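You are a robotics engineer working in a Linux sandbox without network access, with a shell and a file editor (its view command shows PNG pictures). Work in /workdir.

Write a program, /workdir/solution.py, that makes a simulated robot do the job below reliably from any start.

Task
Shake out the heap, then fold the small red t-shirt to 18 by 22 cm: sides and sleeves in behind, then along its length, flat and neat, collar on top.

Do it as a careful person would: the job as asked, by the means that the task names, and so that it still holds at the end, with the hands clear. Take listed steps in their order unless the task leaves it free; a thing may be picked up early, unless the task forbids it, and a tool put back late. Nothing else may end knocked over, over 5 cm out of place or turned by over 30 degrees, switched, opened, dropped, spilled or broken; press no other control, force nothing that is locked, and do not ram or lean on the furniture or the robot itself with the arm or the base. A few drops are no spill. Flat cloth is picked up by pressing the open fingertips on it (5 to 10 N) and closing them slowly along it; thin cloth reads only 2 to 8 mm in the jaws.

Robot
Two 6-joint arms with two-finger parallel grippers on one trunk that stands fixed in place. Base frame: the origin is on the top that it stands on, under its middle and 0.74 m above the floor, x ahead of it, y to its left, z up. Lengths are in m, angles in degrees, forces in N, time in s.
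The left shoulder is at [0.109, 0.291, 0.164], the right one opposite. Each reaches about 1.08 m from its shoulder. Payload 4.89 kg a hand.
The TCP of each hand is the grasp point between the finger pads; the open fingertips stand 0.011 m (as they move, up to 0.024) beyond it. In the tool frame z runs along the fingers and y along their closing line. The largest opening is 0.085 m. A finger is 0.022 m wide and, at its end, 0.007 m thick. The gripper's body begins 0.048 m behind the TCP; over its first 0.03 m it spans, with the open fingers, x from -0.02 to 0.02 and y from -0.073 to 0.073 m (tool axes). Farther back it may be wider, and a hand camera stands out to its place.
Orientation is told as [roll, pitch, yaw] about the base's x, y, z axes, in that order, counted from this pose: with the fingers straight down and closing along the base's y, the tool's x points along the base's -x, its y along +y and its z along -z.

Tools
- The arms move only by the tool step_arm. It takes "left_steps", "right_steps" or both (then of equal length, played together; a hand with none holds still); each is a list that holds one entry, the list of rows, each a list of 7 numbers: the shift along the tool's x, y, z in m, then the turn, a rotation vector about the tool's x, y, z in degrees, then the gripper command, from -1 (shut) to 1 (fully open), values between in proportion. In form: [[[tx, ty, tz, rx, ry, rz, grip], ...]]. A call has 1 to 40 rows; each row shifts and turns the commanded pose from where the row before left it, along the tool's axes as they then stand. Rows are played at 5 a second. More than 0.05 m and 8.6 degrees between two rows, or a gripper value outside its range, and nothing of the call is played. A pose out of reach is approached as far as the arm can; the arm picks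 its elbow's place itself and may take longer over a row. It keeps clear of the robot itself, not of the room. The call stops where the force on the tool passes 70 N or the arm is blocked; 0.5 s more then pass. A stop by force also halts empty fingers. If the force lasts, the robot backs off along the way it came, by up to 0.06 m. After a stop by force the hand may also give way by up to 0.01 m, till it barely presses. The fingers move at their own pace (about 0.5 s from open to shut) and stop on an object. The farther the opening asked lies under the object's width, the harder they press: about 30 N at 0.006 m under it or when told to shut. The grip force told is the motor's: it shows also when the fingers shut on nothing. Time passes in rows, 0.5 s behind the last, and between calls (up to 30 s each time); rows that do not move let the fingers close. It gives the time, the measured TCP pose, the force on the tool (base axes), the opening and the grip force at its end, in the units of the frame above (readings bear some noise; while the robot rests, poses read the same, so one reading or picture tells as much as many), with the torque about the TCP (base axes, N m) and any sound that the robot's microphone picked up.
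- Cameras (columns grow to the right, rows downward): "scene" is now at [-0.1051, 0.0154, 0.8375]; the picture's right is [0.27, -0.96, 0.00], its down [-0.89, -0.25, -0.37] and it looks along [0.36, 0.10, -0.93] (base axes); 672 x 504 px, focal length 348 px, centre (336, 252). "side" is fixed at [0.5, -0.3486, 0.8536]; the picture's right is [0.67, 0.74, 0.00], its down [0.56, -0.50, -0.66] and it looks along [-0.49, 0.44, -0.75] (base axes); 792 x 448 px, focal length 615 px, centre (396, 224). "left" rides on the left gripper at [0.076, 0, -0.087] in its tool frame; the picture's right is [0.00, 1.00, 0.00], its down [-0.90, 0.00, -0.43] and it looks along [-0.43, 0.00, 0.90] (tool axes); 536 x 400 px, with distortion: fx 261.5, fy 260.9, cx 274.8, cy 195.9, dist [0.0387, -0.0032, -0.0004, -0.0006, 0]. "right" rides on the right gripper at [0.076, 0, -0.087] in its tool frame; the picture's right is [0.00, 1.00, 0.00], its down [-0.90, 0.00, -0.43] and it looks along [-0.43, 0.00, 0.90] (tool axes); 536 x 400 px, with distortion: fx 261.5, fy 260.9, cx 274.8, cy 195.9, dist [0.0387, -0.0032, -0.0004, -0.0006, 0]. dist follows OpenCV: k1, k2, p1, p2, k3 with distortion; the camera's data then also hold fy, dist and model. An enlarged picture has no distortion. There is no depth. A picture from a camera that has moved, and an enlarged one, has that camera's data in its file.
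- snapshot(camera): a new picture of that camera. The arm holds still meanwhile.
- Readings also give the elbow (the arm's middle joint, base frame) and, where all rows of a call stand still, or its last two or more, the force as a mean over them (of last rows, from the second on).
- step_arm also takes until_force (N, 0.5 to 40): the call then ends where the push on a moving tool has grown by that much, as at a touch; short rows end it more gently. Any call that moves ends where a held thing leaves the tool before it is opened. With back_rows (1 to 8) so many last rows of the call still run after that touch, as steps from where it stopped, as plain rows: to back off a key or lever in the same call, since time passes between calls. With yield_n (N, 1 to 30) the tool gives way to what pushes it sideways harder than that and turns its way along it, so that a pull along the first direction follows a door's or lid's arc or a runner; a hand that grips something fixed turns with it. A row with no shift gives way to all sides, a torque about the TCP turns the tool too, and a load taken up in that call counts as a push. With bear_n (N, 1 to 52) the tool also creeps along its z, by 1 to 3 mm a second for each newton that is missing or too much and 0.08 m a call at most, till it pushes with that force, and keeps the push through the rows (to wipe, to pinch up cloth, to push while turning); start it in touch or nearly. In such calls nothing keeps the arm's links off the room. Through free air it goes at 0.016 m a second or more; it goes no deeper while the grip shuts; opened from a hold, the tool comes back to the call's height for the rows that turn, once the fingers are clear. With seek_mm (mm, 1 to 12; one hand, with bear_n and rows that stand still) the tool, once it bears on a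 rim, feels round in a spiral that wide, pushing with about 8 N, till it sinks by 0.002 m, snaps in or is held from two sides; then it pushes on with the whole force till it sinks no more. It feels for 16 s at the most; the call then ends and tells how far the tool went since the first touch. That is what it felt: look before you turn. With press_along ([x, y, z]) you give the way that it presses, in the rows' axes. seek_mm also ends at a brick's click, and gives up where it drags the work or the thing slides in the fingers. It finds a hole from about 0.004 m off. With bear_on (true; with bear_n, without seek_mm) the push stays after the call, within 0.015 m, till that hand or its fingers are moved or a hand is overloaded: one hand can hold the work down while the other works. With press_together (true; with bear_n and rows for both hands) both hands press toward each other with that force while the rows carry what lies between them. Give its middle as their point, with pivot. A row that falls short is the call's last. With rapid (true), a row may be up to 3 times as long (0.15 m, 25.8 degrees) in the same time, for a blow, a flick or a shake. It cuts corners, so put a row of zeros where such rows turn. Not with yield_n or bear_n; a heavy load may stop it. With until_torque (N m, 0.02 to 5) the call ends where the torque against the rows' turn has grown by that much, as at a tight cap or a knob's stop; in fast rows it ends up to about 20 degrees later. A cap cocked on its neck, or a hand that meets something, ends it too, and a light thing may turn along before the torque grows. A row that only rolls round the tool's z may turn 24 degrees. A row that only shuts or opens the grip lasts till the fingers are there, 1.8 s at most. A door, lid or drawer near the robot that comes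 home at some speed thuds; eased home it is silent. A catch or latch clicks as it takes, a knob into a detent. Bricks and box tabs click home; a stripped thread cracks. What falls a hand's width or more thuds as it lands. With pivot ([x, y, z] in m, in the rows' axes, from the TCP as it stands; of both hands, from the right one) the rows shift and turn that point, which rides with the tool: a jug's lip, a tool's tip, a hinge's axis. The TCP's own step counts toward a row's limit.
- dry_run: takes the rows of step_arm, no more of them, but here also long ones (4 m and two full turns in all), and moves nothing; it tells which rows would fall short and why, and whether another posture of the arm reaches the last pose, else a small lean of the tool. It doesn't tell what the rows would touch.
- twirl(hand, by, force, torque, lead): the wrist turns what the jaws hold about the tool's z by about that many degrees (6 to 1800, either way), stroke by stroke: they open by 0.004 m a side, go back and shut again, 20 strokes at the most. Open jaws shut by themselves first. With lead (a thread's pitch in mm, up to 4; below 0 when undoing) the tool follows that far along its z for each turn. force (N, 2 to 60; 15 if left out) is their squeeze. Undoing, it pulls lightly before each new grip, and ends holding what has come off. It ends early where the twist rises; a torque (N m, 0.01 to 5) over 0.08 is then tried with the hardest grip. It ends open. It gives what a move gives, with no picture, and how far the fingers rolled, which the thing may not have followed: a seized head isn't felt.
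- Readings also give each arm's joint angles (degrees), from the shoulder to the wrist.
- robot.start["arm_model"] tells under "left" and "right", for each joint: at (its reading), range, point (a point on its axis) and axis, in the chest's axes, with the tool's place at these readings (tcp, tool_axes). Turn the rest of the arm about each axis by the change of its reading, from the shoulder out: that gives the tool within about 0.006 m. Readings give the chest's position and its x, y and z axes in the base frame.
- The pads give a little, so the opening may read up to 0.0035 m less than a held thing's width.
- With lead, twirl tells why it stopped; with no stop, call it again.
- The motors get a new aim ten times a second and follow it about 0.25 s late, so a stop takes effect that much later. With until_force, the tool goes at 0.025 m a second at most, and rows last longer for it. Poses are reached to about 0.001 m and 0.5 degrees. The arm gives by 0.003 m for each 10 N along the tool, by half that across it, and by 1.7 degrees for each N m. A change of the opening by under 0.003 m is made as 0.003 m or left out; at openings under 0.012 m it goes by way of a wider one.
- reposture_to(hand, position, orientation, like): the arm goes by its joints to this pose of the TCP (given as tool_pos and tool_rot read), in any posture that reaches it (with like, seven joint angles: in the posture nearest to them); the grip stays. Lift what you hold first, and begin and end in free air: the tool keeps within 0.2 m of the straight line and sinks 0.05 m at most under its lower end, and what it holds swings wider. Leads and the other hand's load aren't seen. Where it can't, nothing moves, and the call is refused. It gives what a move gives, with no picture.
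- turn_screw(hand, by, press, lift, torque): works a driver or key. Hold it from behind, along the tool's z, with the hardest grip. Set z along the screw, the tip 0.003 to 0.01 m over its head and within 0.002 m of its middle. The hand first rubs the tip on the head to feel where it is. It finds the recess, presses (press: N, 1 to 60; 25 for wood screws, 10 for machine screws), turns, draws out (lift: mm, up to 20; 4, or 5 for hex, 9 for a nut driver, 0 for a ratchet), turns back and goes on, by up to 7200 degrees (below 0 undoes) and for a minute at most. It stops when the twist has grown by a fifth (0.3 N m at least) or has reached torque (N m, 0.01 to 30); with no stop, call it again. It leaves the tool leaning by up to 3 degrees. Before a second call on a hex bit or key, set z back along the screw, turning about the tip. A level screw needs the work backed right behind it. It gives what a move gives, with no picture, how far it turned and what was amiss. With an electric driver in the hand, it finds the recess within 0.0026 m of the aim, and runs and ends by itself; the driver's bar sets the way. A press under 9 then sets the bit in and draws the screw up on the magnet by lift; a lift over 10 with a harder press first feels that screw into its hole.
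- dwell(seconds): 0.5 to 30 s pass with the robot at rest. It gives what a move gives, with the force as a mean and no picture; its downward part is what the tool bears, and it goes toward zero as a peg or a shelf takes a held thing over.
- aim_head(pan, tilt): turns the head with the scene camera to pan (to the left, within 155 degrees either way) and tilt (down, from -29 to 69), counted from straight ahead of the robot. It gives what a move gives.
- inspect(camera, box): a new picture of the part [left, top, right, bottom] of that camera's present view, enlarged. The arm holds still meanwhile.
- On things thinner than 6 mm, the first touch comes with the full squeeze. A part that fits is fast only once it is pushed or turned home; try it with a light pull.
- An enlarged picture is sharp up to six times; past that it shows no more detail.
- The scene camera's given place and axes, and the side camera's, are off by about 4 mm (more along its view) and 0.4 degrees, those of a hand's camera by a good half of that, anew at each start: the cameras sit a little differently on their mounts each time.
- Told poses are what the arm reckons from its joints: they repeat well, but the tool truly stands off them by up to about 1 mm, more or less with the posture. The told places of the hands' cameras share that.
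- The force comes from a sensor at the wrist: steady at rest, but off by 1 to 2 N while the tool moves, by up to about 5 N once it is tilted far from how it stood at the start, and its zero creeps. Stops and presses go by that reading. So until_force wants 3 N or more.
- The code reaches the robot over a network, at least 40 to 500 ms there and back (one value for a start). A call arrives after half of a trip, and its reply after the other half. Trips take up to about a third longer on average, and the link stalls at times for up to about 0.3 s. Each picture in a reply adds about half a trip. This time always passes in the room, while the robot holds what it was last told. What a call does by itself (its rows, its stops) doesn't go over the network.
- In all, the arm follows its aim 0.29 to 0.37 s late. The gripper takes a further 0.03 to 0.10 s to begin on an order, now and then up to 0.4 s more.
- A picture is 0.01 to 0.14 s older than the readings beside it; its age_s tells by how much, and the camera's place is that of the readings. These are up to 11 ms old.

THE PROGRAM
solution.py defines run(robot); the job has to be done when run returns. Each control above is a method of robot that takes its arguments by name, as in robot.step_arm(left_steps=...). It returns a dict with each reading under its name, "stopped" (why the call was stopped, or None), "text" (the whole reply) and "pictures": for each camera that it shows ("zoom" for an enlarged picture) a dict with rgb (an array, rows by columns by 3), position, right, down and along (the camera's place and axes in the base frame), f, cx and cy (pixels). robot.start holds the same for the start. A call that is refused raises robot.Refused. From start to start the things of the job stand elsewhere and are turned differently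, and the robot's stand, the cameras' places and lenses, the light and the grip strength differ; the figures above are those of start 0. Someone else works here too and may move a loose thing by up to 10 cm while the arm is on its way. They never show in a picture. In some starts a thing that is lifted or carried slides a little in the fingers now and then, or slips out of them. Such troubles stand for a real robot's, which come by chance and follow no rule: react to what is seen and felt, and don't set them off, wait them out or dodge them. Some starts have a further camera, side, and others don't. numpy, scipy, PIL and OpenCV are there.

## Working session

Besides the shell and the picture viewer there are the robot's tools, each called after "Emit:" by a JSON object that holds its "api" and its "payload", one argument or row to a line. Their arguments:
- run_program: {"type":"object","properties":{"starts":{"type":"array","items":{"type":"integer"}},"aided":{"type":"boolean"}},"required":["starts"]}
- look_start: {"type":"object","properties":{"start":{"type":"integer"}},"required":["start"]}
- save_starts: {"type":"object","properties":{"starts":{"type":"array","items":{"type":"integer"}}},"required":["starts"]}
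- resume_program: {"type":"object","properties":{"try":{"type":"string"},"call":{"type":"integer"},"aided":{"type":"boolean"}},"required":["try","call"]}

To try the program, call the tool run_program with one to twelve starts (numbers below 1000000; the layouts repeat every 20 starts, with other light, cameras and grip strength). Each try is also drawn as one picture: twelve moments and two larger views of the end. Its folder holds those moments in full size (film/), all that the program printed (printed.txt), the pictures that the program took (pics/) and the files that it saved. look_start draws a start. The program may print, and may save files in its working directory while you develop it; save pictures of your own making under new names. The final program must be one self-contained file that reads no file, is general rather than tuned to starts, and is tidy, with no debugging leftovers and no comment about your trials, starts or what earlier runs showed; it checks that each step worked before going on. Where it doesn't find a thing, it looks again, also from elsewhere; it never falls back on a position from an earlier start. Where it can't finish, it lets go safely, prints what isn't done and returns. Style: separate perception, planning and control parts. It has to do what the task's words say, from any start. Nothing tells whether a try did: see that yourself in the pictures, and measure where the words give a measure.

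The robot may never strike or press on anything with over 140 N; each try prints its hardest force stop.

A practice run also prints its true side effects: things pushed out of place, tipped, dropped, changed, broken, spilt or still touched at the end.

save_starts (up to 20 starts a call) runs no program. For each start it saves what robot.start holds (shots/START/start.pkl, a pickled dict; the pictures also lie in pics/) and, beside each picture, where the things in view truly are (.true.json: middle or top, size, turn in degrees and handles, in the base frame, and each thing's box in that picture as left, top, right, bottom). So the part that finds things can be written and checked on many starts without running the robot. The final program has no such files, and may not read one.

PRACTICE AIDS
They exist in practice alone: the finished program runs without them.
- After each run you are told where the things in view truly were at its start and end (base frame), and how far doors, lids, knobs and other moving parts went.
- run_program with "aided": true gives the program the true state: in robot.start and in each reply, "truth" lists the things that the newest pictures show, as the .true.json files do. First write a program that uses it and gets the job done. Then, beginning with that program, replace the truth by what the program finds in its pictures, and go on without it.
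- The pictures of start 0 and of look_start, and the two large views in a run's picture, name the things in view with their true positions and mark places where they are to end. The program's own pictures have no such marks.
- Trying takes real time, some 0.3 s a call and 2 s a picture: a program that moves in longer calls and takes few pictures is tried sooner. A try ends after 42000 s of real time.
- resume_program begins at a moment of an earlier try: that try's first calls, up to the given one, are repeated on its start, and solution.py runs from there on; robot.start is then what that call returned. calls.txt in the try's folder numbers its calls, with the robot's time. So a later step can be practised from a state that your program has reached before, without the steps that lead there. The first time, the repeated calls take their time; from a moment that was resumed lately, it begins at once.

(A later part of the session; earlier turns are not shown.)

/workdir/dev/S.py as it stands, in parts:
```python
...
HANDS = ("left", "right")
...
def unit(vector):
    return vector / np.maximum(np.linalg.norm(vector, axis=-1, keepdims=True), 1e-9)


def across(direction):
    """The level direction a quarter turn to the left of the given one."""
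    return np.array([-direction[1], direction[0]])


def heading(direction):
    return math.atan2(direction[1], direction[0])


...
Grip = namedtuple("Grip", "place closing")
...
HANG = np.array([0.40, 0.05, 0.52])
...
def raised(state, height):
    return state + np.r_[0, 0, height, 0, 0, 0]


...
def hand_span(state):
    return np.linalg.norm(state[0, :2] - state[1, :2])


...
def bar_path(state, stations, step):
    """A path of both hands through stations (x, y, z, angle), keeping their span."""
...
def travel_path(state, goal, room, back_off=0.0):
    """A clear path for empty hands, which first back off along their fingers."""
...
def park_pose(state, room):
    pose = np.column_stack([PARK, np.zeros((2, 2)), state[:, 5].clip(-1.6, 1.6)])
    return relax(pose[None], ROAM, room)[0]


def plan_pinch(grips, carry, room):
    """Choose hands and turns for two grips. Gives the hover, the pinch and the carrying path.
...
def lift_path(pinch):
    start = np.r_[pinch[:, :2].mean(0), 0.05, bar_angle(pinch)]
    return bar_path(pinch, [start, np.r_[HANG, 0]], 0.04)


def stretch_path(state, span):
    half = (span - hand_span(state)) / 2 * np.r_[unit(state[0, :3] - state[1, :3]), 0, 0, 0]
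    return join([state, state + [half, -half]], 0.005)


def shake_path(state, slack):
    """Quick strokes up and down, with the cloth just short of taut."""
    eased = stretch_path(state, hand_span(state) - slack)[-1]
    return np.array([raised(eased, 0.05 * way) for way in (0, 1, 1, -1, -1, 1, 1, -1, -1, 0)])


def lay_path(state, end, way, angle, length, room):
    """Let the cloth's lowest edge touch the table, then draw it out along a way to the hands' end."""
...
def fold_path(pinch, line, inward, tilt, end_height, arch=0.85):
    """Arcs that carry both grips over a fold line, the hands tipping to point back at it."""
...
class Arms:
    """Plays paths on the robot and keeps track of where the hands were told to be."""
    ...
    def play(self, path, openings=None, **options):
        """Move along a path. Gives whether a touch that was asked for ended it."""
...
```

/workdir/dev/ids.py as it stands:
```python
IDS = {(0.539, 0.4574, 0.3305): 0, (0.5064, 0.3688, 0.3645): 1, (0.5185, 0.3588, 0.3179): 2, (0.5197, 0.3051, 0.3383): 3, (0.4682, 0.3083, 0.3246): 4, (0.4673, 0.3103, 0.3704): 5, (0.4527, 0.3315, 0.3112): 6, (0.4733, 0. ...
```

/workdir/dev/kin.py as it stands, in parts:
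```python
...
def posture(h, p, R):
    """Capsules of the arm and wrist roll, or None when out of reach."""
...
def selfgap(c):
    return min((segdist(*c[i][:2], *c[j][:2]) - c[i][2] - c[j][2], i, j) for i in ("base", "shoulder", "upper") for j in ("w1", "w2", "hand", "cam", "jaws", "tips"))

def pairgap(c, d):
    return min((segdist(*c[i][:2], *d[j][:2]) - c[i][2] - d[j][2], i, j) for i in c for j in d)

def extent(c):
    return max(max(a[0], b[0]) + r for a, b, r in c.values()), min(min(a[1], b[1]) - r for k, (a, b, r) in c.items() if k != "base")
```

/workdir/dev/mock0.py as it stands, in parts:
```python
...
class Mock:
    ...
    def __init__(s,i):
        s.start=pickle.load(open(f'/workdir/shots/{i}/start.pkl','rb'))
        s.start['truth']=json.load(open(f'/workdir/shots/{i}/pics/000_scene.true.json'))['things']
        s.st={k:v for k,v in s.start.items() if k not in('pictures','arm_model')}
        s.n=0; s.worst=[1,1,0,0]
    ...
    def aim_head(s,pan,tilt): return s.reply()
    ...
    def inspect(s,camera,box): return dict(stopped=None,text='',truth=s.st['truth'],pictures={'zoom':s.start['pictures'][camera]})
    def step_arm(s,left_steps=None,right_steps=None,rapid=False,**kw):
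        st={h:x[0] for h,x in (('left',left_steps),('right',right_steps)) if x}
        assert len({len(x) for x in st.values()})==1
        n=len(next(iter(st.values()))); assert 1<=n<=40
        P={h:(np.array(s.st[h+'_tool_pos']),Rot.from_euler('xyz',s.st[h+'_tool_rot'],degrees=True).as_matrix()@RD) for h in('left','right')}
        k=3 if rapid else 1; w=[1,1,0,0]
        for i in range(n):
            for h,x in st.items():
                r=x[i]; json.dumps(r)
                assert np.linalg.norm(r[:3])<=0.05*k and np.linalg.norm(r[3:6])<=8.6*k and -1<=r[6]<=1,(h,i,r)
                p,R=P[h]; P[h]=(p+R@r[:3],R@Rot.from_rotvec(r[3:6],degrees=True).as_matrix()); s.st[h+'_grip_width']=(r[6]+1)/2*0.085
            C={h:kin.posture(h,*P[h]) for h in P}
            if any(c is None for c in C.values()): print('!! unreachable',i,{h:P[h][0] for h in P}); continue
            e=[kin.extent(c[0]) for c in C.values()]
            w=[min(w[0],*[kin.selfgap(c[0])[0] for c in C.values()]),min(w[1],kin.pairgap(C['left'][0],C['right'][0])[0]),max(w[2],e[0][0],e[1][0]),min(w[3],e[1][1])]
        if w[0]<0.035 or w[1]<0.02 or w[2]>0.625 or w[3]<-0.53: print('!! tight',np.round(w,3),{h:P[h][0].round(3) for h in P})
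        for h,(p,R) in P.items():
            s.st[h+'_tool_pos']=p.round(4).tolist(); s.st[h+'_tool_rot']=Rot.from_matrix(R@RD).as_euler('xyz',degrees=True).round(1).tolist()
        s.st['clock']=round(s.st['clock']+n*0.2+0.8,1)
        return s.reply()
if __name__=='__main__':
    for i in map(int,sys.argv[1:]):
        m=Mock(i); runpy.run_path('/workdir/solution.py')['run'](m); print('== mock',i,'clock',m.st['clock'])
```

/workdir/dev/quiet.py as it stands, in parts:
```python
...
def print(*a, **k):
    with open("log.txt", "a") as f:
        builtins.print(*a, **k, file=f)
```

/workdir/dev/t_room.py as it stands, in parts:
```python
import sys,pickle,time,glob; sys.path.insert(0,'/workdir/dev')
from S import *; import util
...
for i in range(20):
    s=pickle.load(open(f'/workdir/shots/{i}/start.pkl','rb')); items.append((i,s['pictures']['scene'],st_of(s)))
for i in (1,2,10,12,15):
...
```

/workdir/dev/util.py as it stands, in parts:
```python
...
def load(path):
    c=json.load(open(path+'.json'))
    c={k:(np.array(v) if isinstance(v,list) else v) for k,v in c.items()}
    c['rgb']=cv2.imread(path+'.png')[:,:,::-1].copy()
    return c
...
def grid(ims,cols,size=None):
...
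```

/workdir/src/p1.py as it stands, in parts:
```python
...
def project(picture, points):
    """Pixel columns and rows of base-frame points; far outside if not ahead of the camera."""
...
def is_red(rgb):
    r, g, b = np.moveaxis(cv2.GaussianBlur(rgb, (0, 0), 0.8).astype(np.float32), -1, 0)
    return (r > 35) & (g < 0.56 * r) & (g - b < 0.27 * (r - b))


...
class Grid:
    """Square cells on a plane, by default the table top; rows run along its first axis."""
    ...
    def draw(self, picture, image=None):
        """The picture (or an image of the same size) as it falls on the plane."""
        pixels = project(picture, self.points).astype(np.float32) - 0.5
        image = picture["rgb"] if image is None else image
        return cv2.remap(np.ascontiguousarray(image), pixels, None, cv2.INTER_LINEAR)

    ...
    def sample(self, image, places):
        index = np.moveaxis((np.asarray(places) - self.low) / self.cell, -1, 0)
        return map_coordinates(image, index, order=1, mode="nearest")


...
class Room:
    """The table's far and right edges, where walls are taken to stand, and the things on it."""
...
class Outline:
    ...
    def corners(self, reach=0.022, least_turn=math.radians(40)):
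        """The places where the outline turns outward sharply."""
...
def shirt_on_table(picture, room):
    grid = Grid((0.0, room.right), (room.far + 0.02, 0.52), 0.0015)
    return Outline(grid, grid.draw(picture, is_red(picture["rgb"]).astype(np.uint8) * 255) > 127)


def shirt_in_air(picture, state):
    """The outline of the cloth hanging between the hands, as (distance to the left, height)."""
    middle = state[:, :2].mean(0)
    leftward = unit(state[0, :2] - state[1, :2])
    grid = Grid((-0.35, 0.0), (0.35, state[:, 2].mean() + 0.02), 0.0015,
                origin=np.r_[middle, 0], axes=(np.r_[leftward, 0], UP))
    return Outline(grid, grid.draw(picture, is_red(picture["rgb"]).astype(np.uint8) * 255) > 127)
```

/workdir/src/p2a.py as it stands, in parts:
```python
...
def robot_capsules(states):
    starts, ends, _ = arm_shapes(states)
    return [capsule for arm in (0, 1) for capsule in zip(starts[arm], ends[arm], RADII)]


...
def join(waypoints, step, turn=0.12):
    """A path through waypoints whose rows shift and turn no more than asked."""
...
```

```bash
cd /workdir; cat >> src/p1.py <<'E'


def cloth_shift(outline, pictures, places):
    """How far the cloth around some places lies from an outline in close pictures, and how well it fits there."""
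    half, search, cell = 0.045, 0.03, 0.001
    score, weight = 0.0, 1.0
    for picture, place in zip(pictures, places):
        close = Grid(place - half, place + half - cell / 2, cell)
        wide = Grid(place - half - search, place + half + search - cell / 2, cell)
        seen = close.seen(picture, picture["rgb"].max(-1) < 45)
        red = close.draw(picture, is_red(picture["rgb"]).astype(np.uint8) * 255) > 127
        expected = outline.grid.sample(outline.mask.astype(np.float32), wide.places)
        score = score + cv2.matchTemplate(2 * expected - 1, ((2 * red - 1) * seen).astype(np.float32), cv2.TM_CCORR)
        weight += seen.sum()
    shifts = search - cell * np.stack(np.indices(score.shape), -1)
    score = score / weight - 20 * (shifts ** 2).sum(-1)
    best = np.unravel_index(score.argmax(), score.shape)
    return shifts[best], score[best]
E
cat >> src/p3.py <<'E'

    def travel(self, goal, room, opening=None, back_off=0.0):
        self.play(travel_path(self.state, goal, room, back_off)[1:], opening)

    def pinch(self, pose, height):
        """Press the open fingertips on cloth of about this height and close them slowly."""
        self.play(join([self.state, raised(pose, height + 0.01)], 0.03)[1:])
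        self.play(join([self.state, raised(pose, -0.004)], 0.005)[1:], until_force=4)
        openings = np.r_[self.opening, np.linspace(self.opening, 0, 5)]
        self.play([self.state] * len(openings), openings, bear_n=6)

    def release(self, opening):
        self.play([self.state] * 2, opening)


class Cameras:
    def __init__(self, robot):
        self.robot = robot
        robot.aim_head(pan=0, tilt=58)
        self.whole = self.snapshot("scene")

    def snapshot(self, camera):
        return self.robot.snapshot(camera=camera)["pictures"][camera]

    def enlarged(self, points):
        """A new, enlarged picture of the scene camera that takes in these points."""
        pixels = project(self.whole, points)
        size = self.whole["rgb"].shape[1::-1]
        box = np.r_[pixels.min(0).clip(0, size), pixels.max(0).clip(0, size)].round().astype(int)
        return self.robot.inspect(camera="scene", box=box.tolist())["pictures"]["zoom"]
E
cat > dev/e5.py <<'E'

import time
class Tap:
    """dev: logs every call"""
    def __init__(s, robot):
        s.r = robot; s.start = robot.start; s.Refused = robot.Refused; s.T = None; s.n = 0
        s.note(robot.start)
    def note(s, r):
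        for t in r.get("truth", []) or []:
            if "shirt" in t["name"]:
                s.T = t
                print("   TRUTH", {k: v for k, v in t.items() if k not in ("name", "box")})
    def __getattr__(s, name):
        def call(**kw):
            t = time.time()
            r = getattr(s.r, name)(**kw)
            s.n += 1
            o = {k: v for k, v in kw.items() if not k.endswith("_steps")}
            n = len(kw["left_steps"][0]) if "left_steps" in kw else ""
            print("#%d" % s.n, name, n, o, "real %.0f" % (time.time() - t), "clock", r.get("clock"), r.get("stopped") or "")
            if name == "step_arm":
                for h in HANDS:
                    print("     ", h[0], r[h + "_tool_pos"], r[h + "_tool_rot"], "F", r[h + "_contact_force"], "w", r[h + "_grip_width"], r[h + "_grip_force"])
                extra = [l for l in r["text"].split("\n") if not l.startswith(("left_", "right_", "clock", "chest", "head", "left joints", "right joints", "stopped"))]
                if extra: print("      TEXT", extra)
            elif kw.get("camera") == "scene":
                s.note(r)
            return r
        return call

def run(robot):
    i = IDS[tuple(robot.start["left_tool_pos"])]
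    # hemclose, laydir, (hem closing, sleeve closing, tilt, opening) x2, (inset, tilt, opening)
    V = {0: ("A", 1, ("P", "P", 40, .04), ("L", "L", 0, .04), (0.012, 40, .04)),
         1: ("A", -1, ("L", "P", 40, .04), ("P", "L", 0, .04), (0.012, 0, .04)),
         2: ("T", 1, ("P", "P", 0, .04), ("L", "L", 40, .04), (0.025, 40, .04)),
         3: ("T", -1, ("D", "P", 40, .04), ("P", "P", 40, .03), (0.015, 40, .055)),
         4: ("X", 1, ("P", "L", 40, .03), ("D", "P", 0, .04), (0.015, 0, .055)),
         5: ("X", -1, ("L", "L", 0, .04), ("P", "P", 40, .04), (0.012, 60, .04)),
         6: ("A", -1, ("P", "P", 60, .03), ("D", "L", 40, .04), (0.025, 0, .04)),
         7: ("A", 1, ("L", "L", 60, .04), ("P", "P", 60, .04), (0.02, 40, .06)),
         9: ("T", 1, ("D", "L", 0, .04), ("L", "P", 60, .03), (0.008, 40, .04)),
         12: ("X", 1, ("P", "P", 40, .04), ("L", "P", 0, .03), (0.012, 40, .04)),
         13: ("A", 1, ("L", "P", 0, .03), ("P", "P", 0, .03), (0.012, 20, .04)),
         14: ("A", -1, ("D", "P", 60, .04), ("L", "L", 40, .04), (0.015, 60, .055))}[i]
    print("variant", i, V)
    robot = Tap(robot)
    arms, cams = Arms(robot), Cameras(robot)
    room = Room(cams.whole, robot_capsules(arms.state))
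    print("room", room.far, room.right)
    bias = np.zeros(2)

    def look(back=0.05):
        arms.travel(park_pose(arms.state, room), room, back_off=back)
        return shirt_on_table(cams.enlarged([[x, y, 0] for x in (0.08, room.far) for y in (-0.27, 0.36)]), room)

    def take(outline, grips, carry, opening, height, use_shift=False):
        hover, pose, path = plan_pinch(grips, carry, room)
        print("pinch", pose[:, :2].round(3).tolist(), np.degrees(pose[:, 3:]).round().tolist())
        arms.travel(hover, room, opening)
        shift, fit = cloth_shift(outline, [cams.snapshot(h) for h in HANDS], pose[:, :2])
        print("shift", shift.round(4), round(float(fit), 3))
        move = np.r_[shift, 0, 0, 0, 0] * (use_shift and fit > 0.6)
        arms.pinch(pose + move, height)
        return path + move, shift

    def shake_out(path):
        arms.play(path)
        taut = arms.play(stretch_path(arms.state, 0.54)[1:], until_force=3)
        print("span", hand_span(arms.state), taut)
        arms.play(shake_path(arms.state, 0.008), rapid=True)
        pic = cams.enlarged([[HANG[0], HANG[1] + s * 0.3, z] for s in (1, -1) for z in (0.0, 0.54)])
        o = shirt_in_air(pic, arms.state)
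        length = arms.state[:, 2].mean() - o.ring[:, 1].min()
        print("hang length", length, "area", o.area)
        return length

    try:
        arms.travel(park_pose(arms.state, room), room, 0.0)
        o = look(0)
        a, b = max(itertools.combinations(o.corners(), 2), key=lambda p: np.linalg.norm(p[0].place - p[1].place))
        grips = [Grip(c.place - 0.015 * c.outward, heading(across(c.outward))) for c in (a, b)]
        path, _ = take(o, grips, lift_path, 0.04, 0.015)
        length = shake_out(path)
        arms.play(lay_path(arms.state, np.array([min(room.far - 0.13, 0.54), 0.04]), np.array([1.0, 0]), 0, min(0.33, max(0.27, length)), room)[1:])
        arms.release(0.04)
        o = look()
        oc = np.array(robot.T["own_corners"])[:, :2]
        a, b = (oc[0], oc[1]) if oc[0][1] > oc[1][1] else (oc[1], oc[0])
        u = unit(a - b); v = -across(u)
        if V[0] == "A":
            grips = [Grip(a - 0.018 * u + 0.012 * v, heading(u)), Grip(b + 0.018 * u + 0.012 * v, heading(u))]
        elif V[0] == "X":
            grips = [Grip(a - 0.012 * u + 0.014 * v, heading(v)), Grip(b + 0.012 * u + 0.014 * v, heading(v))]
        else:
            grips = [Grip(a - 0.014 * u + 0.014 * v, heading(u + v)), Grip(b + 0.014 * u + 0.014 * v, heading(v - u))]
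        end, way = np.array([min(room.far - 0.275, 0.39), -0.16]), np.array([0, -1.0])
        ang = V[1] * math.pi / 2
        def carry(p):
            up = lift_path(p)
            return np.concatenate([up, bar_path(up[-1], np.array([np.r_[end - 0.45 * way, 0.46, ang], np.r_[end, 0.02, ang]]), 0.05)[1:]])
        path, _ = take(o, grips, carry, 0.04, 0.005)
        shake_out(path[:np.argmax(path[:, 0, 2]) + 1])
        arms.play(lay_path(arms.state, end, way, ang, 0.42, room)[1:])
        cams.snapshot("scene")
        arms.release(0.04)
        o = look()
        oc = np.array(robot.T["own_corners"])[:, :2]
        hem = (oc[0] + oc[1]) / 2
        v = unit(np.array(robot.T["neck"][:2]) - hem)
        u = -across(v)
        # scene-frame pose
        cs = np.array([c.place for c in o.corners()])
        seen = [cs[np.argmin(np.linalg.norm(cs - c, axis=1))] for c in oc[:2]]
        d = np.mean(seen, 0) - hem
        print("hem seen minus truth", d.round(4), "hem width", np.linalg.norm(oc[0] - oc[1]))
        if np.linalg.norm(d) < 0.02: hem = hem + d
        for side, (hc, sc, tilt, w) in zip((-1, 1), V[2:4]):
            out = side * u
            lat, lon = (o.ring - hem) @ out, (o.ring - hem) @ v
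            zone = lon > 0.2
            tipp = o.ring[np.argmax(np.where(zone, lat, -1))]
            near = o.inside[np.linalg.norm(o.inside - tipp, axis=1) < 0.03]
            sleeve = tipp + 0.016 * unit(near.mean(0) - tipp)
            edge = np.median(lat[(lon > 0.02) & (lon < 0.06) & (lat > 0)])
            print("side", side, "edge", edge, "sleeve", (tipp - hem) @ out, (tipp - hem) @ v)
            g1 = Grip(sleeve, heading(out if sc == "P" else v))
            g2 = {"P": Grip(hem + (edge - w / 2 + 0.01) * out + 0.014 * v, heading(out)),
                  "L": Grip(hem + (edge - 0.01) * out + (w / 2 - 0.002) * v, heading(v)),
                  "D": Grip(hem + (edge - 0.013) * out + 0.013 * v, heading(out + v))}[hc]
            line = hem + 0.09 * out
            try:
                path, _ = take(o, [g1, g2], lambda p: fold_path(p, line, -out, math.radians(tilt), 0.014), w, 0.005, True)
            except Setback as e:
                print("SETBACK", e); arms.release(0.04); o = look(); continue
            print("fold end", path[-1, :, :3].round(3).tolist(), np.degrees(path[-1, :, 3:]).round().tolist())
            arms.play(path)
            for h in HANDS: cams.snapshot(h)
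            arms.release(0.03)
            o = look()
        lat, lon = (o.ring - hem) @ u, (o.ring - hem) @ v
        zone = (lon > 0.3) & (lon < 0.39)
        lo, hi = np.median(lat[zone & (lat < 0)]), np.median(lat[zone & (lat > 0)])
        inset, tilt, w = V[4]
        grips, tops = [], []
        for l in (lo + 0.02, hi - 0.02):
            top = lon[np.abs(l - lat) < 0.008].max(); tops.append(top)
            grips.append(Grip(hem + l * u + (top - inset) * v, heading(v)))
        print("width", lo, hi, "tops", tops, "len", lon.max(), lon.min())
        line = hem + 0.217 * v
        path, _ = take(o, grips, lambda p: fold_path(p, line, -v, math.radians(tilt), 0.025), w, 0.01, True)
        print("fold end", path[-1, :, :3].round(3).tolist(), np.degrees(path[-1, :, 3:]).round().tolist())
        k = len(path) // 2
        arms.play(path[:k]); cams.snapshot("scene")
        arms.play(path[k:])
        for h in HANDS: cams.snapshot(h)
        arms.release(0.03)
        o = look()
        print("final", cv2.minAreaRect(o.ring.astype(np.float32)))
    except Setback as e:
        print("SETBACK", e)
        cams.snapshot("scene")
E
cat > dev/build.sh <<'E'
#!/bin/bash
# build.sh extra files...  -> solution.py (dev build)
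cd /workdir; cat src/p0.py src/p1.py src/p2a.py src/p2b.py src/p3.py > dev/S.py
cat dev/S.py dev/quiet.py dev/ids.py "$@" > solution.py
E
chmod +x dev/build.sh; dev/build.sh dev/e5.py; cat dev/ids.py | head -3 | cut -c1-100; grep -n "" runs/006_start1/calls.txt | head; python3 -c "
import json;print(json.load(open('/workdir/runs/006_start1/pics/035_zoom.json')))"
```

```text
IDS = {(0.539, 0.4574, 0.3305): 0, (0.5064, 0.3688, 0.3645): 1, (0.5185, 0.3588, 0.3179): 2, (0.5197
1:1 1.3 s aim_head
2:2 5.0 s step_arm
3:3 6.2 s step_arm
4:4 7.4 s step_arm
5:5 10.4 s step_arm
6:6 13.6 s step_arm
7:7 13.7 s snapshot
8:8 16.6 s step_arm
9:9 16.8 s snapshot
10:10 18.5 s step_arm
{'position': [-0.0872, -0.0, 0.8525], 'right': [-0.0008, -1.0, 0.0], 'down': [-0.8193, 0.0006, -0.5734], 'along': [0.5734, -0.0004, -0.8193], 'f': 881.8, 'cx': 405.1, 'cy': 88.7, 'age_s': 0.054}
```

```bash
cd /workdir; cat > dev/mock1.py <<'E'
import sys, pickle, json, copy, runpy, numpy as np, cv2
from scipy.spatial.transform import Rotation as Rot
sys.path.insert(0,'/workdir/dev')
import kin, util
RD=np.diag([-1.,1,-1]); H=('left','right')
half=[(0.15,0),(0.145,0.28),(0.165,0.255),(0.225,0.32),(0.135,0.40),(0.055,0.43),(0.03,0.413),(0,0.41)]
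poly=np.array(half+[(-a,b) for a,b in half[::-1]])
G=np.stack(np.meshgrid(np.arange(-.23,.23,.002),np.arange(0,.44,.002)),-1).reshape(-1,2)
G=G[[cv2.pointPolygonTest(poly.astype(np.float32),(float(a),float(b)),False)>=0 for a,b in G]]
KEY=np.array([(0.15,0),(-0.15,0),(0.225,0.32),(-0.225,0.32),(0,0.41)])
G=np.vstack([KEY,G])
class Mock:
    class Refused(Exception): pass
    def __init__(s,i,noise=0):
        s.start=pickle.load(open(f'/workdir/shots/{i}/start.pkl','rb'))
        s.start['truth']=json.load(open(f'/workdir/shots/{i}/pics/000_scene.true.json'))['things']
        s.st={k:v for k,v in s.start.items() if k not in('pictures','arm_model')}
        s.P={h:(np.array(s.st[h+'_tool_pos']),Rot.from_euler('xyz',s.st[h+'_tool_rot'],degrees=True).as_matrix()@RD) for h in H}
        s.pts=None; s.lays=0; s.held=None; s.high=False; s.rng=np.random.default_rng(i); s.noise=noise
        s.scene=s.start['pictures']['scene']; s.st['stopped']=None
    def tips(s): return np.array([s.P[h][0]+0.0247*s.P[h][1][:,2] for h in H])
    def reply(s):
        r=copy.deepcopy(s.st); r['pictures']={}; return r
    def aim_head(s,pan,tilt): return s.reply()
    def dwell(s,seconds): s.st['clock']+=seconds; return s.reply()
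    def cloth(s):
        if s.held is not None and s.high:
            t=s.tips(); u=(t[0]-t[1])/np.linalg.norm(t[0]-t[1]); m=t.mean(0)
            d=np.abs(G[:,1]-0.29) if s.lays==0 else G[:,1]
            return m+G[:,:1]*u-d[:,None]*[0,0,1]
        if s.pts is not None: return np.c_[s.pts,np.full(len(s.pts),0.003)]
    def render(s,cam):
        cam=dict(cam); c=s.cloth(); h,w=cam['rgb'].shape[:2]
        if c is None:
            g=np.stack(np.meshgrid(np.arange(0,.5,.002),np.arange(-.2,.3,.002)),-1).reshape(-1,2); g=np.c_[g,np.full(len(g),.003)]
            uv=util.project(s.scene,g).astype(int); p=s.scene['rgb'][uv[:,1].clip(0,503),uv[:,0].clip(0,671)].astype(float)
            c=g[(p[:,1]<0.5*p[:,0])&(p[:,1]-p[:,2]<0.27*(p[:,0]-p[:,2]))]
        im=np.zeros((h,w,3),np.uint8); im[:]=(170,135,85); m=np.zeros((h,w),np.uint8)
        c=c[(c-cam['position'])@cam['along']>0.03]
        uv=util.project(cam,c).astype(int); k=(uv[:,0]>=0)&(uv[:,0]<w)&(uv[:,1]>=0)&(uv[:,1]<h); m[uv[k,1],uv[k,0]]=1
        m=cv2.morphologyEx(m,cv2.MORPH_CLOSE,np.ones((7,7),np.uint8)); im[m>0]=(180,55,50); cam['rgb']=im; return cam
    def truth(s):
        if s.pts is None: return s.st['truth']
        return [dict(name='shirt',own_corners=np.c_[s.pts[:4],np.zeros(4)].round(3).tolist(),neck=[*s.pts[4].round(3),0])]
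    def snapshot(s,camera):
        cam=dict(s.start['pictures'][camera])
        if camera in H:
            p,R=s.P[camera]; cam.update(position=p+R@[.076,0,-.087],right=R@[0,1,0],down=R@[-.9026,0,-.4305],along=R@[-.4305,0,.9026])
        if camera!='scene' or s.pts is not None: cam=s.render(cam)
        return dict(stopped=None,text='',truth=s.truth(),pictures={camera:cam})
    def inspect(s,camera,box):
        json.dumps(box); cam=dict(s.scene); l,t,r,b=box; k=min(672/(r-l),504/(b-t))
        cam.update(f=cam['f']*k,cx=(cam['cx']-l)*k,cy=(cam['cy']-t)*k)
        return dict(stopped=None,text='',truth=s.truth(),pictures={'zoom':s.render(cam)})
    def step_arm(s,left_steps=None,right_steps=None,rapid=False,until_force=None,bear_n=None,**kw):
        st={h:x[0] for h,x in (('left',left_steps),('right',right_steps)) if x}
        assert len({len(x) for x in st.values()})==1
        n=len(next(iter(st.values()))); assert 1<=n<=40
        P=s.P; k=3 if rapid else 1; w=[1,1,0,0]; s.st['stopped']=None
        for i in range(n):
            for h,x in st.items():
                r=x[i]; json.dumps(r)
                assert np.linalg.norm(r[:3])<=0.05*k and np.linalg.norm(r[3:6])<=8.6*k and -1<=r[6]<=1,(h,i,r)
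                p,R=P[h]; P[h]=(p+R@r[:3],R@Rot.from_rotvec(r[3:6],degrees=True).as_matrix()); s.st[h+'_grip_width']=(r[6]+1)/2*0.085
            t=s.tips(); shut=s.st['left_grip_width']<0.001
            if shut and s.held is None and t[:,2].max()<0.03: s.held=t; s.high=False
            if s.held is not None:
                if shut: s.high|=t[:,2].min()>0.35
                else: s.drop(t)
            if s.held is not None:
                for h in H: s.st[h+'_grip_width']=0.0035
            C={h:kin.posture(h,*P[h]) for h in P}
            if any(c is None for c in C.values()): print('!! unreachable',i,{h:P[h][0] for h in P}); continue
            e=[kin.extent(c[0]) for c in C.values()]
            w=[min(w[0],*[kin.selfgap(c[0])[0] for c in C.values()]),min(w[1],kin.pairgap(C['left'][0],C['right'][0])[0]),max(w[2],e[0][0],e[1][0]),min(w[3],e[1][1])]
            if until_force and (t[:,2].min()<0.003 or (s.high and s.held is not None and np.linalg.norm(t[0]-t[1])>(0.45 if s.lays==0 else 0.27))):
                s.st['stopped']='the force on the tool changed by as much as was asked'; n=i+1; break
        if w[0]<0.035 or w[1]<0.015 or w[3]<-0.585: print('!! tight',np.round(w,3),{h:P[h][0].round(3) for h in P})
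        for h,(p,R) in P.items():
            s.st[h+'_tool_pos']=p.round(4).tolist(); s.st[h+'_tool_rot']=Rot.from_matrix(R@RD).as_euler('xyz',degrees=True).round(1).tolist()
        s.st['clock']=round(s.st['clock']+n*0.2+0.8,1)
        return s.reply()
    def drop(s,t):
        a,b=s.held[:,:2],t[:,:2]; s.held=None
        if s.high:
            u=(b[0]-b[1])/np.linalg.norm(b[0]-b[1]); m=b.mean(0)+s.noise*s.rng.normal(size=2)*0.008
            th=s.noise*s.rng.normal()*0.04; u=u*np.cos(th)+np.array([-u[1],u[0]])*np.sin(th)
            v=np.array([-u[1],u[0]])
            if s.lays==0: s.pts=m+G[:,:1]*u+np.abs(G[:,1:]-0.29)*v*(-np.sign(v[0]))
            else: s.pts=m+G[:,:1]*u+(G[:,1:]-0.01)*v*np.sign(v[1])
            s.lays+=1
        elif s.pts is not None:
            m=(a+b)/2; u=(m[0]-m[1])/np.linalg.norm(m[0]-m[1]); nrm=np.array([-u[1],u[0]]); nrm*=np.sign(nrm@(a-b).mean(0))
            d=(s.pts-m[0])@nrm; s.pts=s.pts-2*np.maximum(d,0)[:,None]*nrm
        s.high=False
if __name__=='__main__':
    for i in map(int,sys.argv[1:]):
        m=Mock(i,1); runpy.run_path('/workdir/solution.py')['run'](m); print('== mock',i,'clock',m.st['clock'])
E
cd /tmp; rm -f log.txt; time python3 /workdir/dev/mock1.py 0 1 2 3 4 5 6 7 9 12 13 14; grep -E "^(variant|SETBACK|pinch|fold end|shift|final|width|side)" log.txt | cut -c1-170 | head -130
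```

```text
== mock 0 clock 122.2
== mock 1 clock 118.4
== mock 2 clock 121.8
== mock 3 clock 125.2
!! tight [ 0.238  0.014  0.565 -0.449] {'left': array([ 0.319, -0.16 ,  0.049]), 'right': array([ 0.465, -0.153,  0.05 ])}
== mock 4 clock 124.4
== mock 5 clock 84.4
== mock 6 clock 119.4
== mock 7 clock 119.4
== mock 9 clock 121.0
== mock 12 clock 125.0
== mock 13 clock 87.8
== mock 14 clock 120.2
variant 0 ('A', 1, ('P', 'P', 40, 0.04), ('L', 'L', 0, 0.04), (0.012, 40, 0.04))
pinch [[0.13, 0.157], [0.244, -0.03]] [[0.0, 0.0, -60.0], [0.0, 0.0, 88.0]]
shift [0. 0.] 0.974
pinch [[0.221, 0.165], [0.227, -0.098]] [[0.0, 0.0, 1.0], [0.0, 2.0, 1.0]]
shift [0. 0.] 0.981
side -1 edge 0.14765249157788468 sleeve 0.22168776466255144 0.31789956023971905
pinch [[0.146, 0.141], [0.219, -0.161]] [[0.0, 0.0, -89.0], [0.0, -3.0, -89.0]]
shift [0.001 0.   ] 0.953
fold end [[0.379, 0.145, 0.014], [0.315, -0.16, 0.014]] [[-40.0, 0.0, -89.0], [-40.0, -0.0, -89.0]]
side 1 edge 0.14791094360191992 sleeve 0.22173335807854713 0.31897215458772193
pinch [[0.558, 0.148], [0.494, -0.153]] [[0.0, 0.0, 1.0], [0.0, -4.0, 1.0]]
shift [0. 0.] 0.981
fold end [[0.326, 0.144, 0.014], [0.398, -0.155, 0.014]] [[0.0, 0.0, 1.0], [0.0, -0.0, 1.0]]
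width -0.08867001236980737 0.08872638104794091 tops [np.float64(0.42570348642198924), np.float64(0.42489922718358253)] len 0.4263037147462445 -0.0015110785355987393
pinch [[0.282, 0.24], [0.419, 0.241]] [[0.0, -5.0, 6.0], [0.0, 7.0, 15.0]]
shift [0. 0.] 0.98
fold end [[0.288, -0.154, 0.025], [0.425, -0.151, 0.025]] [[24.0, -23.0, 22.0], [41.0, -2.0, 12.0]]
final ((0.35494083166122437, -0.06496734917163849), (0.1784123331308365, 0.21924014389514923), 0.79887455701828)
variant 1 ('A', -1, ('L', 'P', 40, 0.04), ('P', 'L', 0, 0.04), (0.012, 0, 0.04))
pinch [[0.188, 0.148], [0.296, -0.033]] [[0.0, 0.0, 87.0], [0.0, 0.0, -58.0]]
shift [0.001 0.   ] 0.949
pinch [[0.262, 0.174], [0.266, -0.09]] [[0.0, 0.0, 1.0], [0.0, 0.0, 1.0]]
shift [0. 0.] 0.984
side -1 edge 0.14689387356160094 sleeve 0.22020371681991258 0.31806541918851094
pinch [[0.168, 0.152], [0.24, -0.146]] [[0.0, 0.0, -89.0], [0.0, 4.0, 1.0]]
shift [0. 0.] 0.977
fold end [[0.396, 0.156, 0.014], [0.334, -0.144, 0.014]] [[-40.0, 0.0, -89.0], [0.0, 40.0, 1.0]]
side 1 edge 0.14849027404506437 sleeve 0.2217227995797842 0.3187053637664649
pinch [[0.578, 0.16], [0.516, -0.145]] [[0.0, 0.0, 1.0], [0.0, -27.0, -67.0]]
shift [0. 0.] 0.971
fold end [[0.346, 0.156, 0.014], [0.419, -0.146, 0.014]] [[0.0, 0.0, 1.0], [0.0, -1.0, -88.0]]
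width -0.08988860408525166 0.08870554301422058 tops [np.float64(0.42303352604646804), np.float64(0.4249335555069184)] len 0.42561866924053915 -0.0020284683704393618
pinch [[0.3, 0.249], [0.439, 0.253]] [[0.0, -6.0, 0.0], [0.0, 1.0, -26.0]]
shift [0. 0.] 0.979
fold end [[0.307, -0.139, 0.025], [0.446, -0.139, 0.025]] [[-3.0, -23.0, 3.0], [6.0, -10.0, 4.0]]
final ((0.3750535547733307, -0.05381050705909729), (0.17989854514598846, 0.21892337501049042), 1.004759669303894)
variant 2 ('T', 1, ('P', 'P', 0, 0.04), ('L', 'L', 40, 0.04), (0.025, 40, 0.04))
pinch [[0.176, 0.156], [0.288, -0.027]] [[0.0, 0.0, -56.0], [0.0, 0.0, 91.0]]
shift [0. 0.] 0.973
pinch [[0.267, 0.17], [0.268, -0.102]] [[0.0, 0.0, -45.0], [0.0, 4.0, 45.0]]
shift [0.001 0.   ] 0.977
side -1 edge 0.14756940167083182 sleeve 0.2218345526041708 0.31810714292091924
pinch [[0.151, 0.154], [0.232, -0.147]] [[0.0, 0.0, -87.0], [0.0, -6.0, -87.0]]
shift [0.001 0.   ] 0.962
fold end [[0.383, 0.164, 0.014], [0.328, -0.143, 0.014]] [[0.0, 0.0, -87.0], [-1.0, -1.0, -87.0]]
side 1 edge 0.1479033646234003 sleeve 0.22179165936894207 0.31927704340725543
pinch [[0.562, 0.172], [0.507, -0.131]] [[0.0, 0.0, 3.0], [0.0, 0.0, 3.0]]
shift [-0.001  0.   ] 0.973
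fold end [[0.329, 0.162, 0.014], [0.411, -0.135, 0.014]] [[0.0, -40.0, 3.0], [0.0, -40.0, 3.0]]
width -0.08895828029378675 0.0880373400108882 tops [np.float64(0.4269393023080211), np.float64(0.42595052669422995)] len 0.4276477425439845 -0.0011793078413408632
pinch [[0.284, 0.244], [0.421, 0.249]] [[0.0, -4.0, 12.0], [0.0, 3.0, 29.0]]
shift [ 0.    -0.001] 0.961
fold end [[0.3, -0.127, 0.025], [0.437, -0.12, 0.025]] [[29.0, -31.0, 20.0], [46.0, -7.0, 12.0]]
final ((0.36526137590408325, -0.047545209527015686), (0.17829452455043793, 0.21764105558395386), 2.5572738647460938)
variant 3 ('T', -1, ('D', 'P', 40, 0.04), ('P', 'P', 40, 0.03), (0.015, 40, 0.055))
pinch [[0.192, 0.152], [0.3, -0.027]] [[0.0, 0.0, 91.0], [0.0, 0.0, -55.0]]
shift [0. 0.] 0.968
pinch [[0.277, 0.153], [0.279, -0.119]] [[0.0, 0.0, -45.0], [0.0, 1.0, 45.0]]
shift [0. 0.] 0.977
side -1 edge 0.14827165585425006 sleeve 0.2218510295963053 0.31922210792850736
pinch [[0.183, 0.146], [0.251, -0.159]] [[0.0, 0.0, 90.0], [0.0, 5.0, 45.0]]
shift [0.001 0.   ] 0.969
fold end [[0.416, 0.145, 0.014], [0.343, -0.159, 0.014]] [[40.0, 0.0, 90.0], [31.0, 27.0, 52.0]]
side 1 edge 0.147232744751052 sleeve 0.2197943884245088 0.3198495708159232
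pinch [[0.593, 0.144], [0.529, -0.16]] [[0.0, 4.0, -92.0], [0.0, -30.0, 63.0]]
shift [0. 0.] 0.98
fold end [[0.365, 0.146, 0.014], [0.424, -0.159, 0.014]] [[40.0, 0.0, -91.0], [-40.0, -2.0, 88.0]]
width -0.08900599594774804 0.08799912107300645 tops [np.float64(0.4255981200472426), np.float64(0.4246082150965505)] len 0.42613323969938943 -0.0013778711522552615
pinch [[0.32, 0.238], [0.457, 0.236]] [[0.0, 16.0, -1.0], [0.0, -22.0, 180.0]]
shift [0.001 0.   ] 0.981
fold end [[0.319, -0.149, 0.025], [0.456, -0.149, 0.025]] [[29.0, -12.0, -2.0], [-17.0, -7.0, 171.0]]
final ((0.38701343536376953, -0.06492392718791962), (0.21889133751392365, 0.18001018464565277), 89.95730590820312)
variant 4 ('X', 1, ('P', 'L', 40, 0.03), ('D', 'P', 0, 0.04), (0.015, 0, 0.055))
pinch [[0.177, 0.141], [0.29, -0.038]] [[0.0, 0.0, -61.0], [0.0, 0.0, 90.0]]
shift [0. 0.] 0.974
pinch [[0.244, 0.16], [0.26, -0.115]] [[0.0, 0.0, -87.0], [0.0, -1.0, -87.0]]
shift [0. 0.] 0.978
side -1 edge 0.14697772325103878 sleeve 0.2209974865933306 0.3178413615864499
pinch [[0.189, 0.136], [0.251, -0.167]] [[0.0, 0.0, -0.0], [0.0, 0.0, 90.0]]
shift [0.001 0.   ] 0.978
fold end [[0.42, 0.135, 0.014], [0.356, -0.167, 0.014]] [[0.0, 40.0, -0.0], [40.0, 0.0, 90.0]]
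side 1 edge 0.14852414640858252 sleeve 0.22166638831344804 0.31818546332127434
pinch [[0.599, 0.136], [0.528, -0.168]] [[0.0, 19.0, -120.0], [0.0, -8.0, -18.0]]
shift [0.001 0.   ] 0.957
fold end [[0.369, 0.136, 0.014], [0.438, -0.168, 0.014]] [[0.0, 1.0, -91.0], [0.0, 0.0, -43.0]]
width -0.08924260124705582 0.09058394842717864 tops [np.float64(0.42347769676705893), np.float64(0.4233048528682286)] len 0.4247856964802714 -0.002624295729245168
pinch [[0.325, 0.228], [0.464, 0.227]] [[0.0, 16.0, -0.0], [0.0, -22.0, 180.0]]
shift [0.001 0.   ] 0.98
fold end [[0.325, -0.155, 0.025], [0.465, -0.155, 0.025]] [[11.0, -13.0, 0.0], [6.0, -1.0, 181.0]]
final ((0.393722265958786, -0.07401494681835175), (0.2190110832452774, 0.18148517608642578), 89.95390319824219)
variant 5 ('X', -1, ('L', 'L', 0, 0.04), ('P', 'P', 40, 0.04), (0.012, 60, 0.04))
pinch [[0.184, 0.147], [0.292, -0.033]] [[0.0, 0.0, 83.0], [0.0, 0.0, -54.0]]
shift [0. 0.] 0.969
pinch [[0.252, 0.168], [0.251, -0.108]] [[0.0, -0.0, 90.0], [0.0, 1.0, 90.0]]
shift [0. 0.] 0.982
side -1 edge 0.14800683519831534 sleeve 0.2222983299282298 0.31726449787439737
pinch [[0.186, 0.157], [0.254, -0.141]] [[0.0, 0.0, 0.0], [0.0, 3.0, 0.0]]
shift [0. 0.] 0.981
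fold end [[0.418, 0.157, 0.014], [0.35, -0.141, 0.014]] [[0.0, 0.0, 0.0], [0.0, 0.0, 0.0]]
side 1 edge 0.1474274807286921 sleeve 0.22019672569295434 0.3171186157029395
SETBACK the hands cannot reach the places to pinch
width -0.09021260152448798 0.18980161665776907 tops [np.float64(0.42346387188529105), np.float64(0.3712940046856147)] len 0.4251667499276459 -0.002168304542124133
SETBACK the hands cannot reach the places to pinch
variant 6 ('A', -1, ('P', 'P', 60, 0.03), ('D', 'L', 40, 0.04), (0.025, 0, 0.04))
pinch [[0.137, 0.148], [0.245, -0.031]] [[0.0, 0.0, 85.0], [0.0, 0.0, -58.0]]
shift [0. 0.] 0.959
pinch [[0.24, 0.217], [0.209, -0.046]] [[0.0, 0.0, -7.0], [0.0, 0.0, -7.0]]
shift [0. 0.] 0.982
side -1 edge 0.14773014102485466 sleeve 0.22151966836339312 0.3183111750995262
pinch [[0.13, 0.147], [0.206, -0.153]] [[0.0, 0.0, -87.0], [0.0, -5.0, -87.0]]
shift [0.001 0.   ] 0.96
fold end [[0.362, 0.157, 0.014], [0.312, -0.149, 0.014]] [[-44.0, 29.0, -88.0], [-48.0, -0.0, -87.0]]
side 1 edge 0.147474556289784 sleeve 0.22141229824136122 0.31869985946477525
pinch [[0.54, 0.165], [0.483, -0.142]] [[0.0, 0.0, 3.0], [0.0, -4.0, -20.0]]
shift [0. 0.] 0.954
fold end [[0.31, 0.155, 0.014], [0.394, -0.146, 0.014]] [[0.0, -40.0, 3.0], [31.0, -27.0, -49.0]]
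width -0.08868032573331648 0.08915424875447509 tops [np.float64(0.42592704482113986), np.float64(0.42519640592262553)] len 0.42645386506487154 -0.0014927597166262238
pinch [[0.263, 0.236], [0.4, 0.242]] [[0.0, -2.0, 7.0], [0.0, 9.0, 16.0]]
shift [0. 0.] 0.977
fold end [[0.279, -0.131, 0.025], [0.417, -0.124, 0.025]] [[-1.0, -28.0, 3.0], [3.0, -13.0, 4.0]]
final ((0.3450543284416199, -0.053167931735515594), (0.17942942678928375, 0.21890772879123688), 2.674356698989868)
variant 7 ('A', 1, ('L', 'L', 60, 0.04), ('P', 'P', 60, 0.04), (0.02, 40, 0.06))
pinch [[0.178, 0.149], [0.293, -0.035]] [[0.0, 0.0, -57.0], [0.0, 0.0, 89.0]]
shift [0. 0.] 0.974
pinch [[0.264, 0.177], [0.26, -0.087]] [[0.0, 0.0, -1.0], [0.0, 0.0, -1.0]]
shift [0. 0.] 0.982
side -1 edge 0.14807250236746253 sleeve 0.22117663282085218 0.3169691517145897
pinch [[0.189, 0.151], [0.245, -0.149]] [[0.0, -0.0, -2.0], [0.0, 1.0, -2.0]]
shift [0. 0.] 0.98
fold end [[0.419, 0.143, 0.014], [0.341, -0.153, 0.014]] [[23.0, 53.0, -7.0], [0.0, 60.0, -2.0]]
real	0m35.712s
user	0m34.284s
sys	0m0.891s
```

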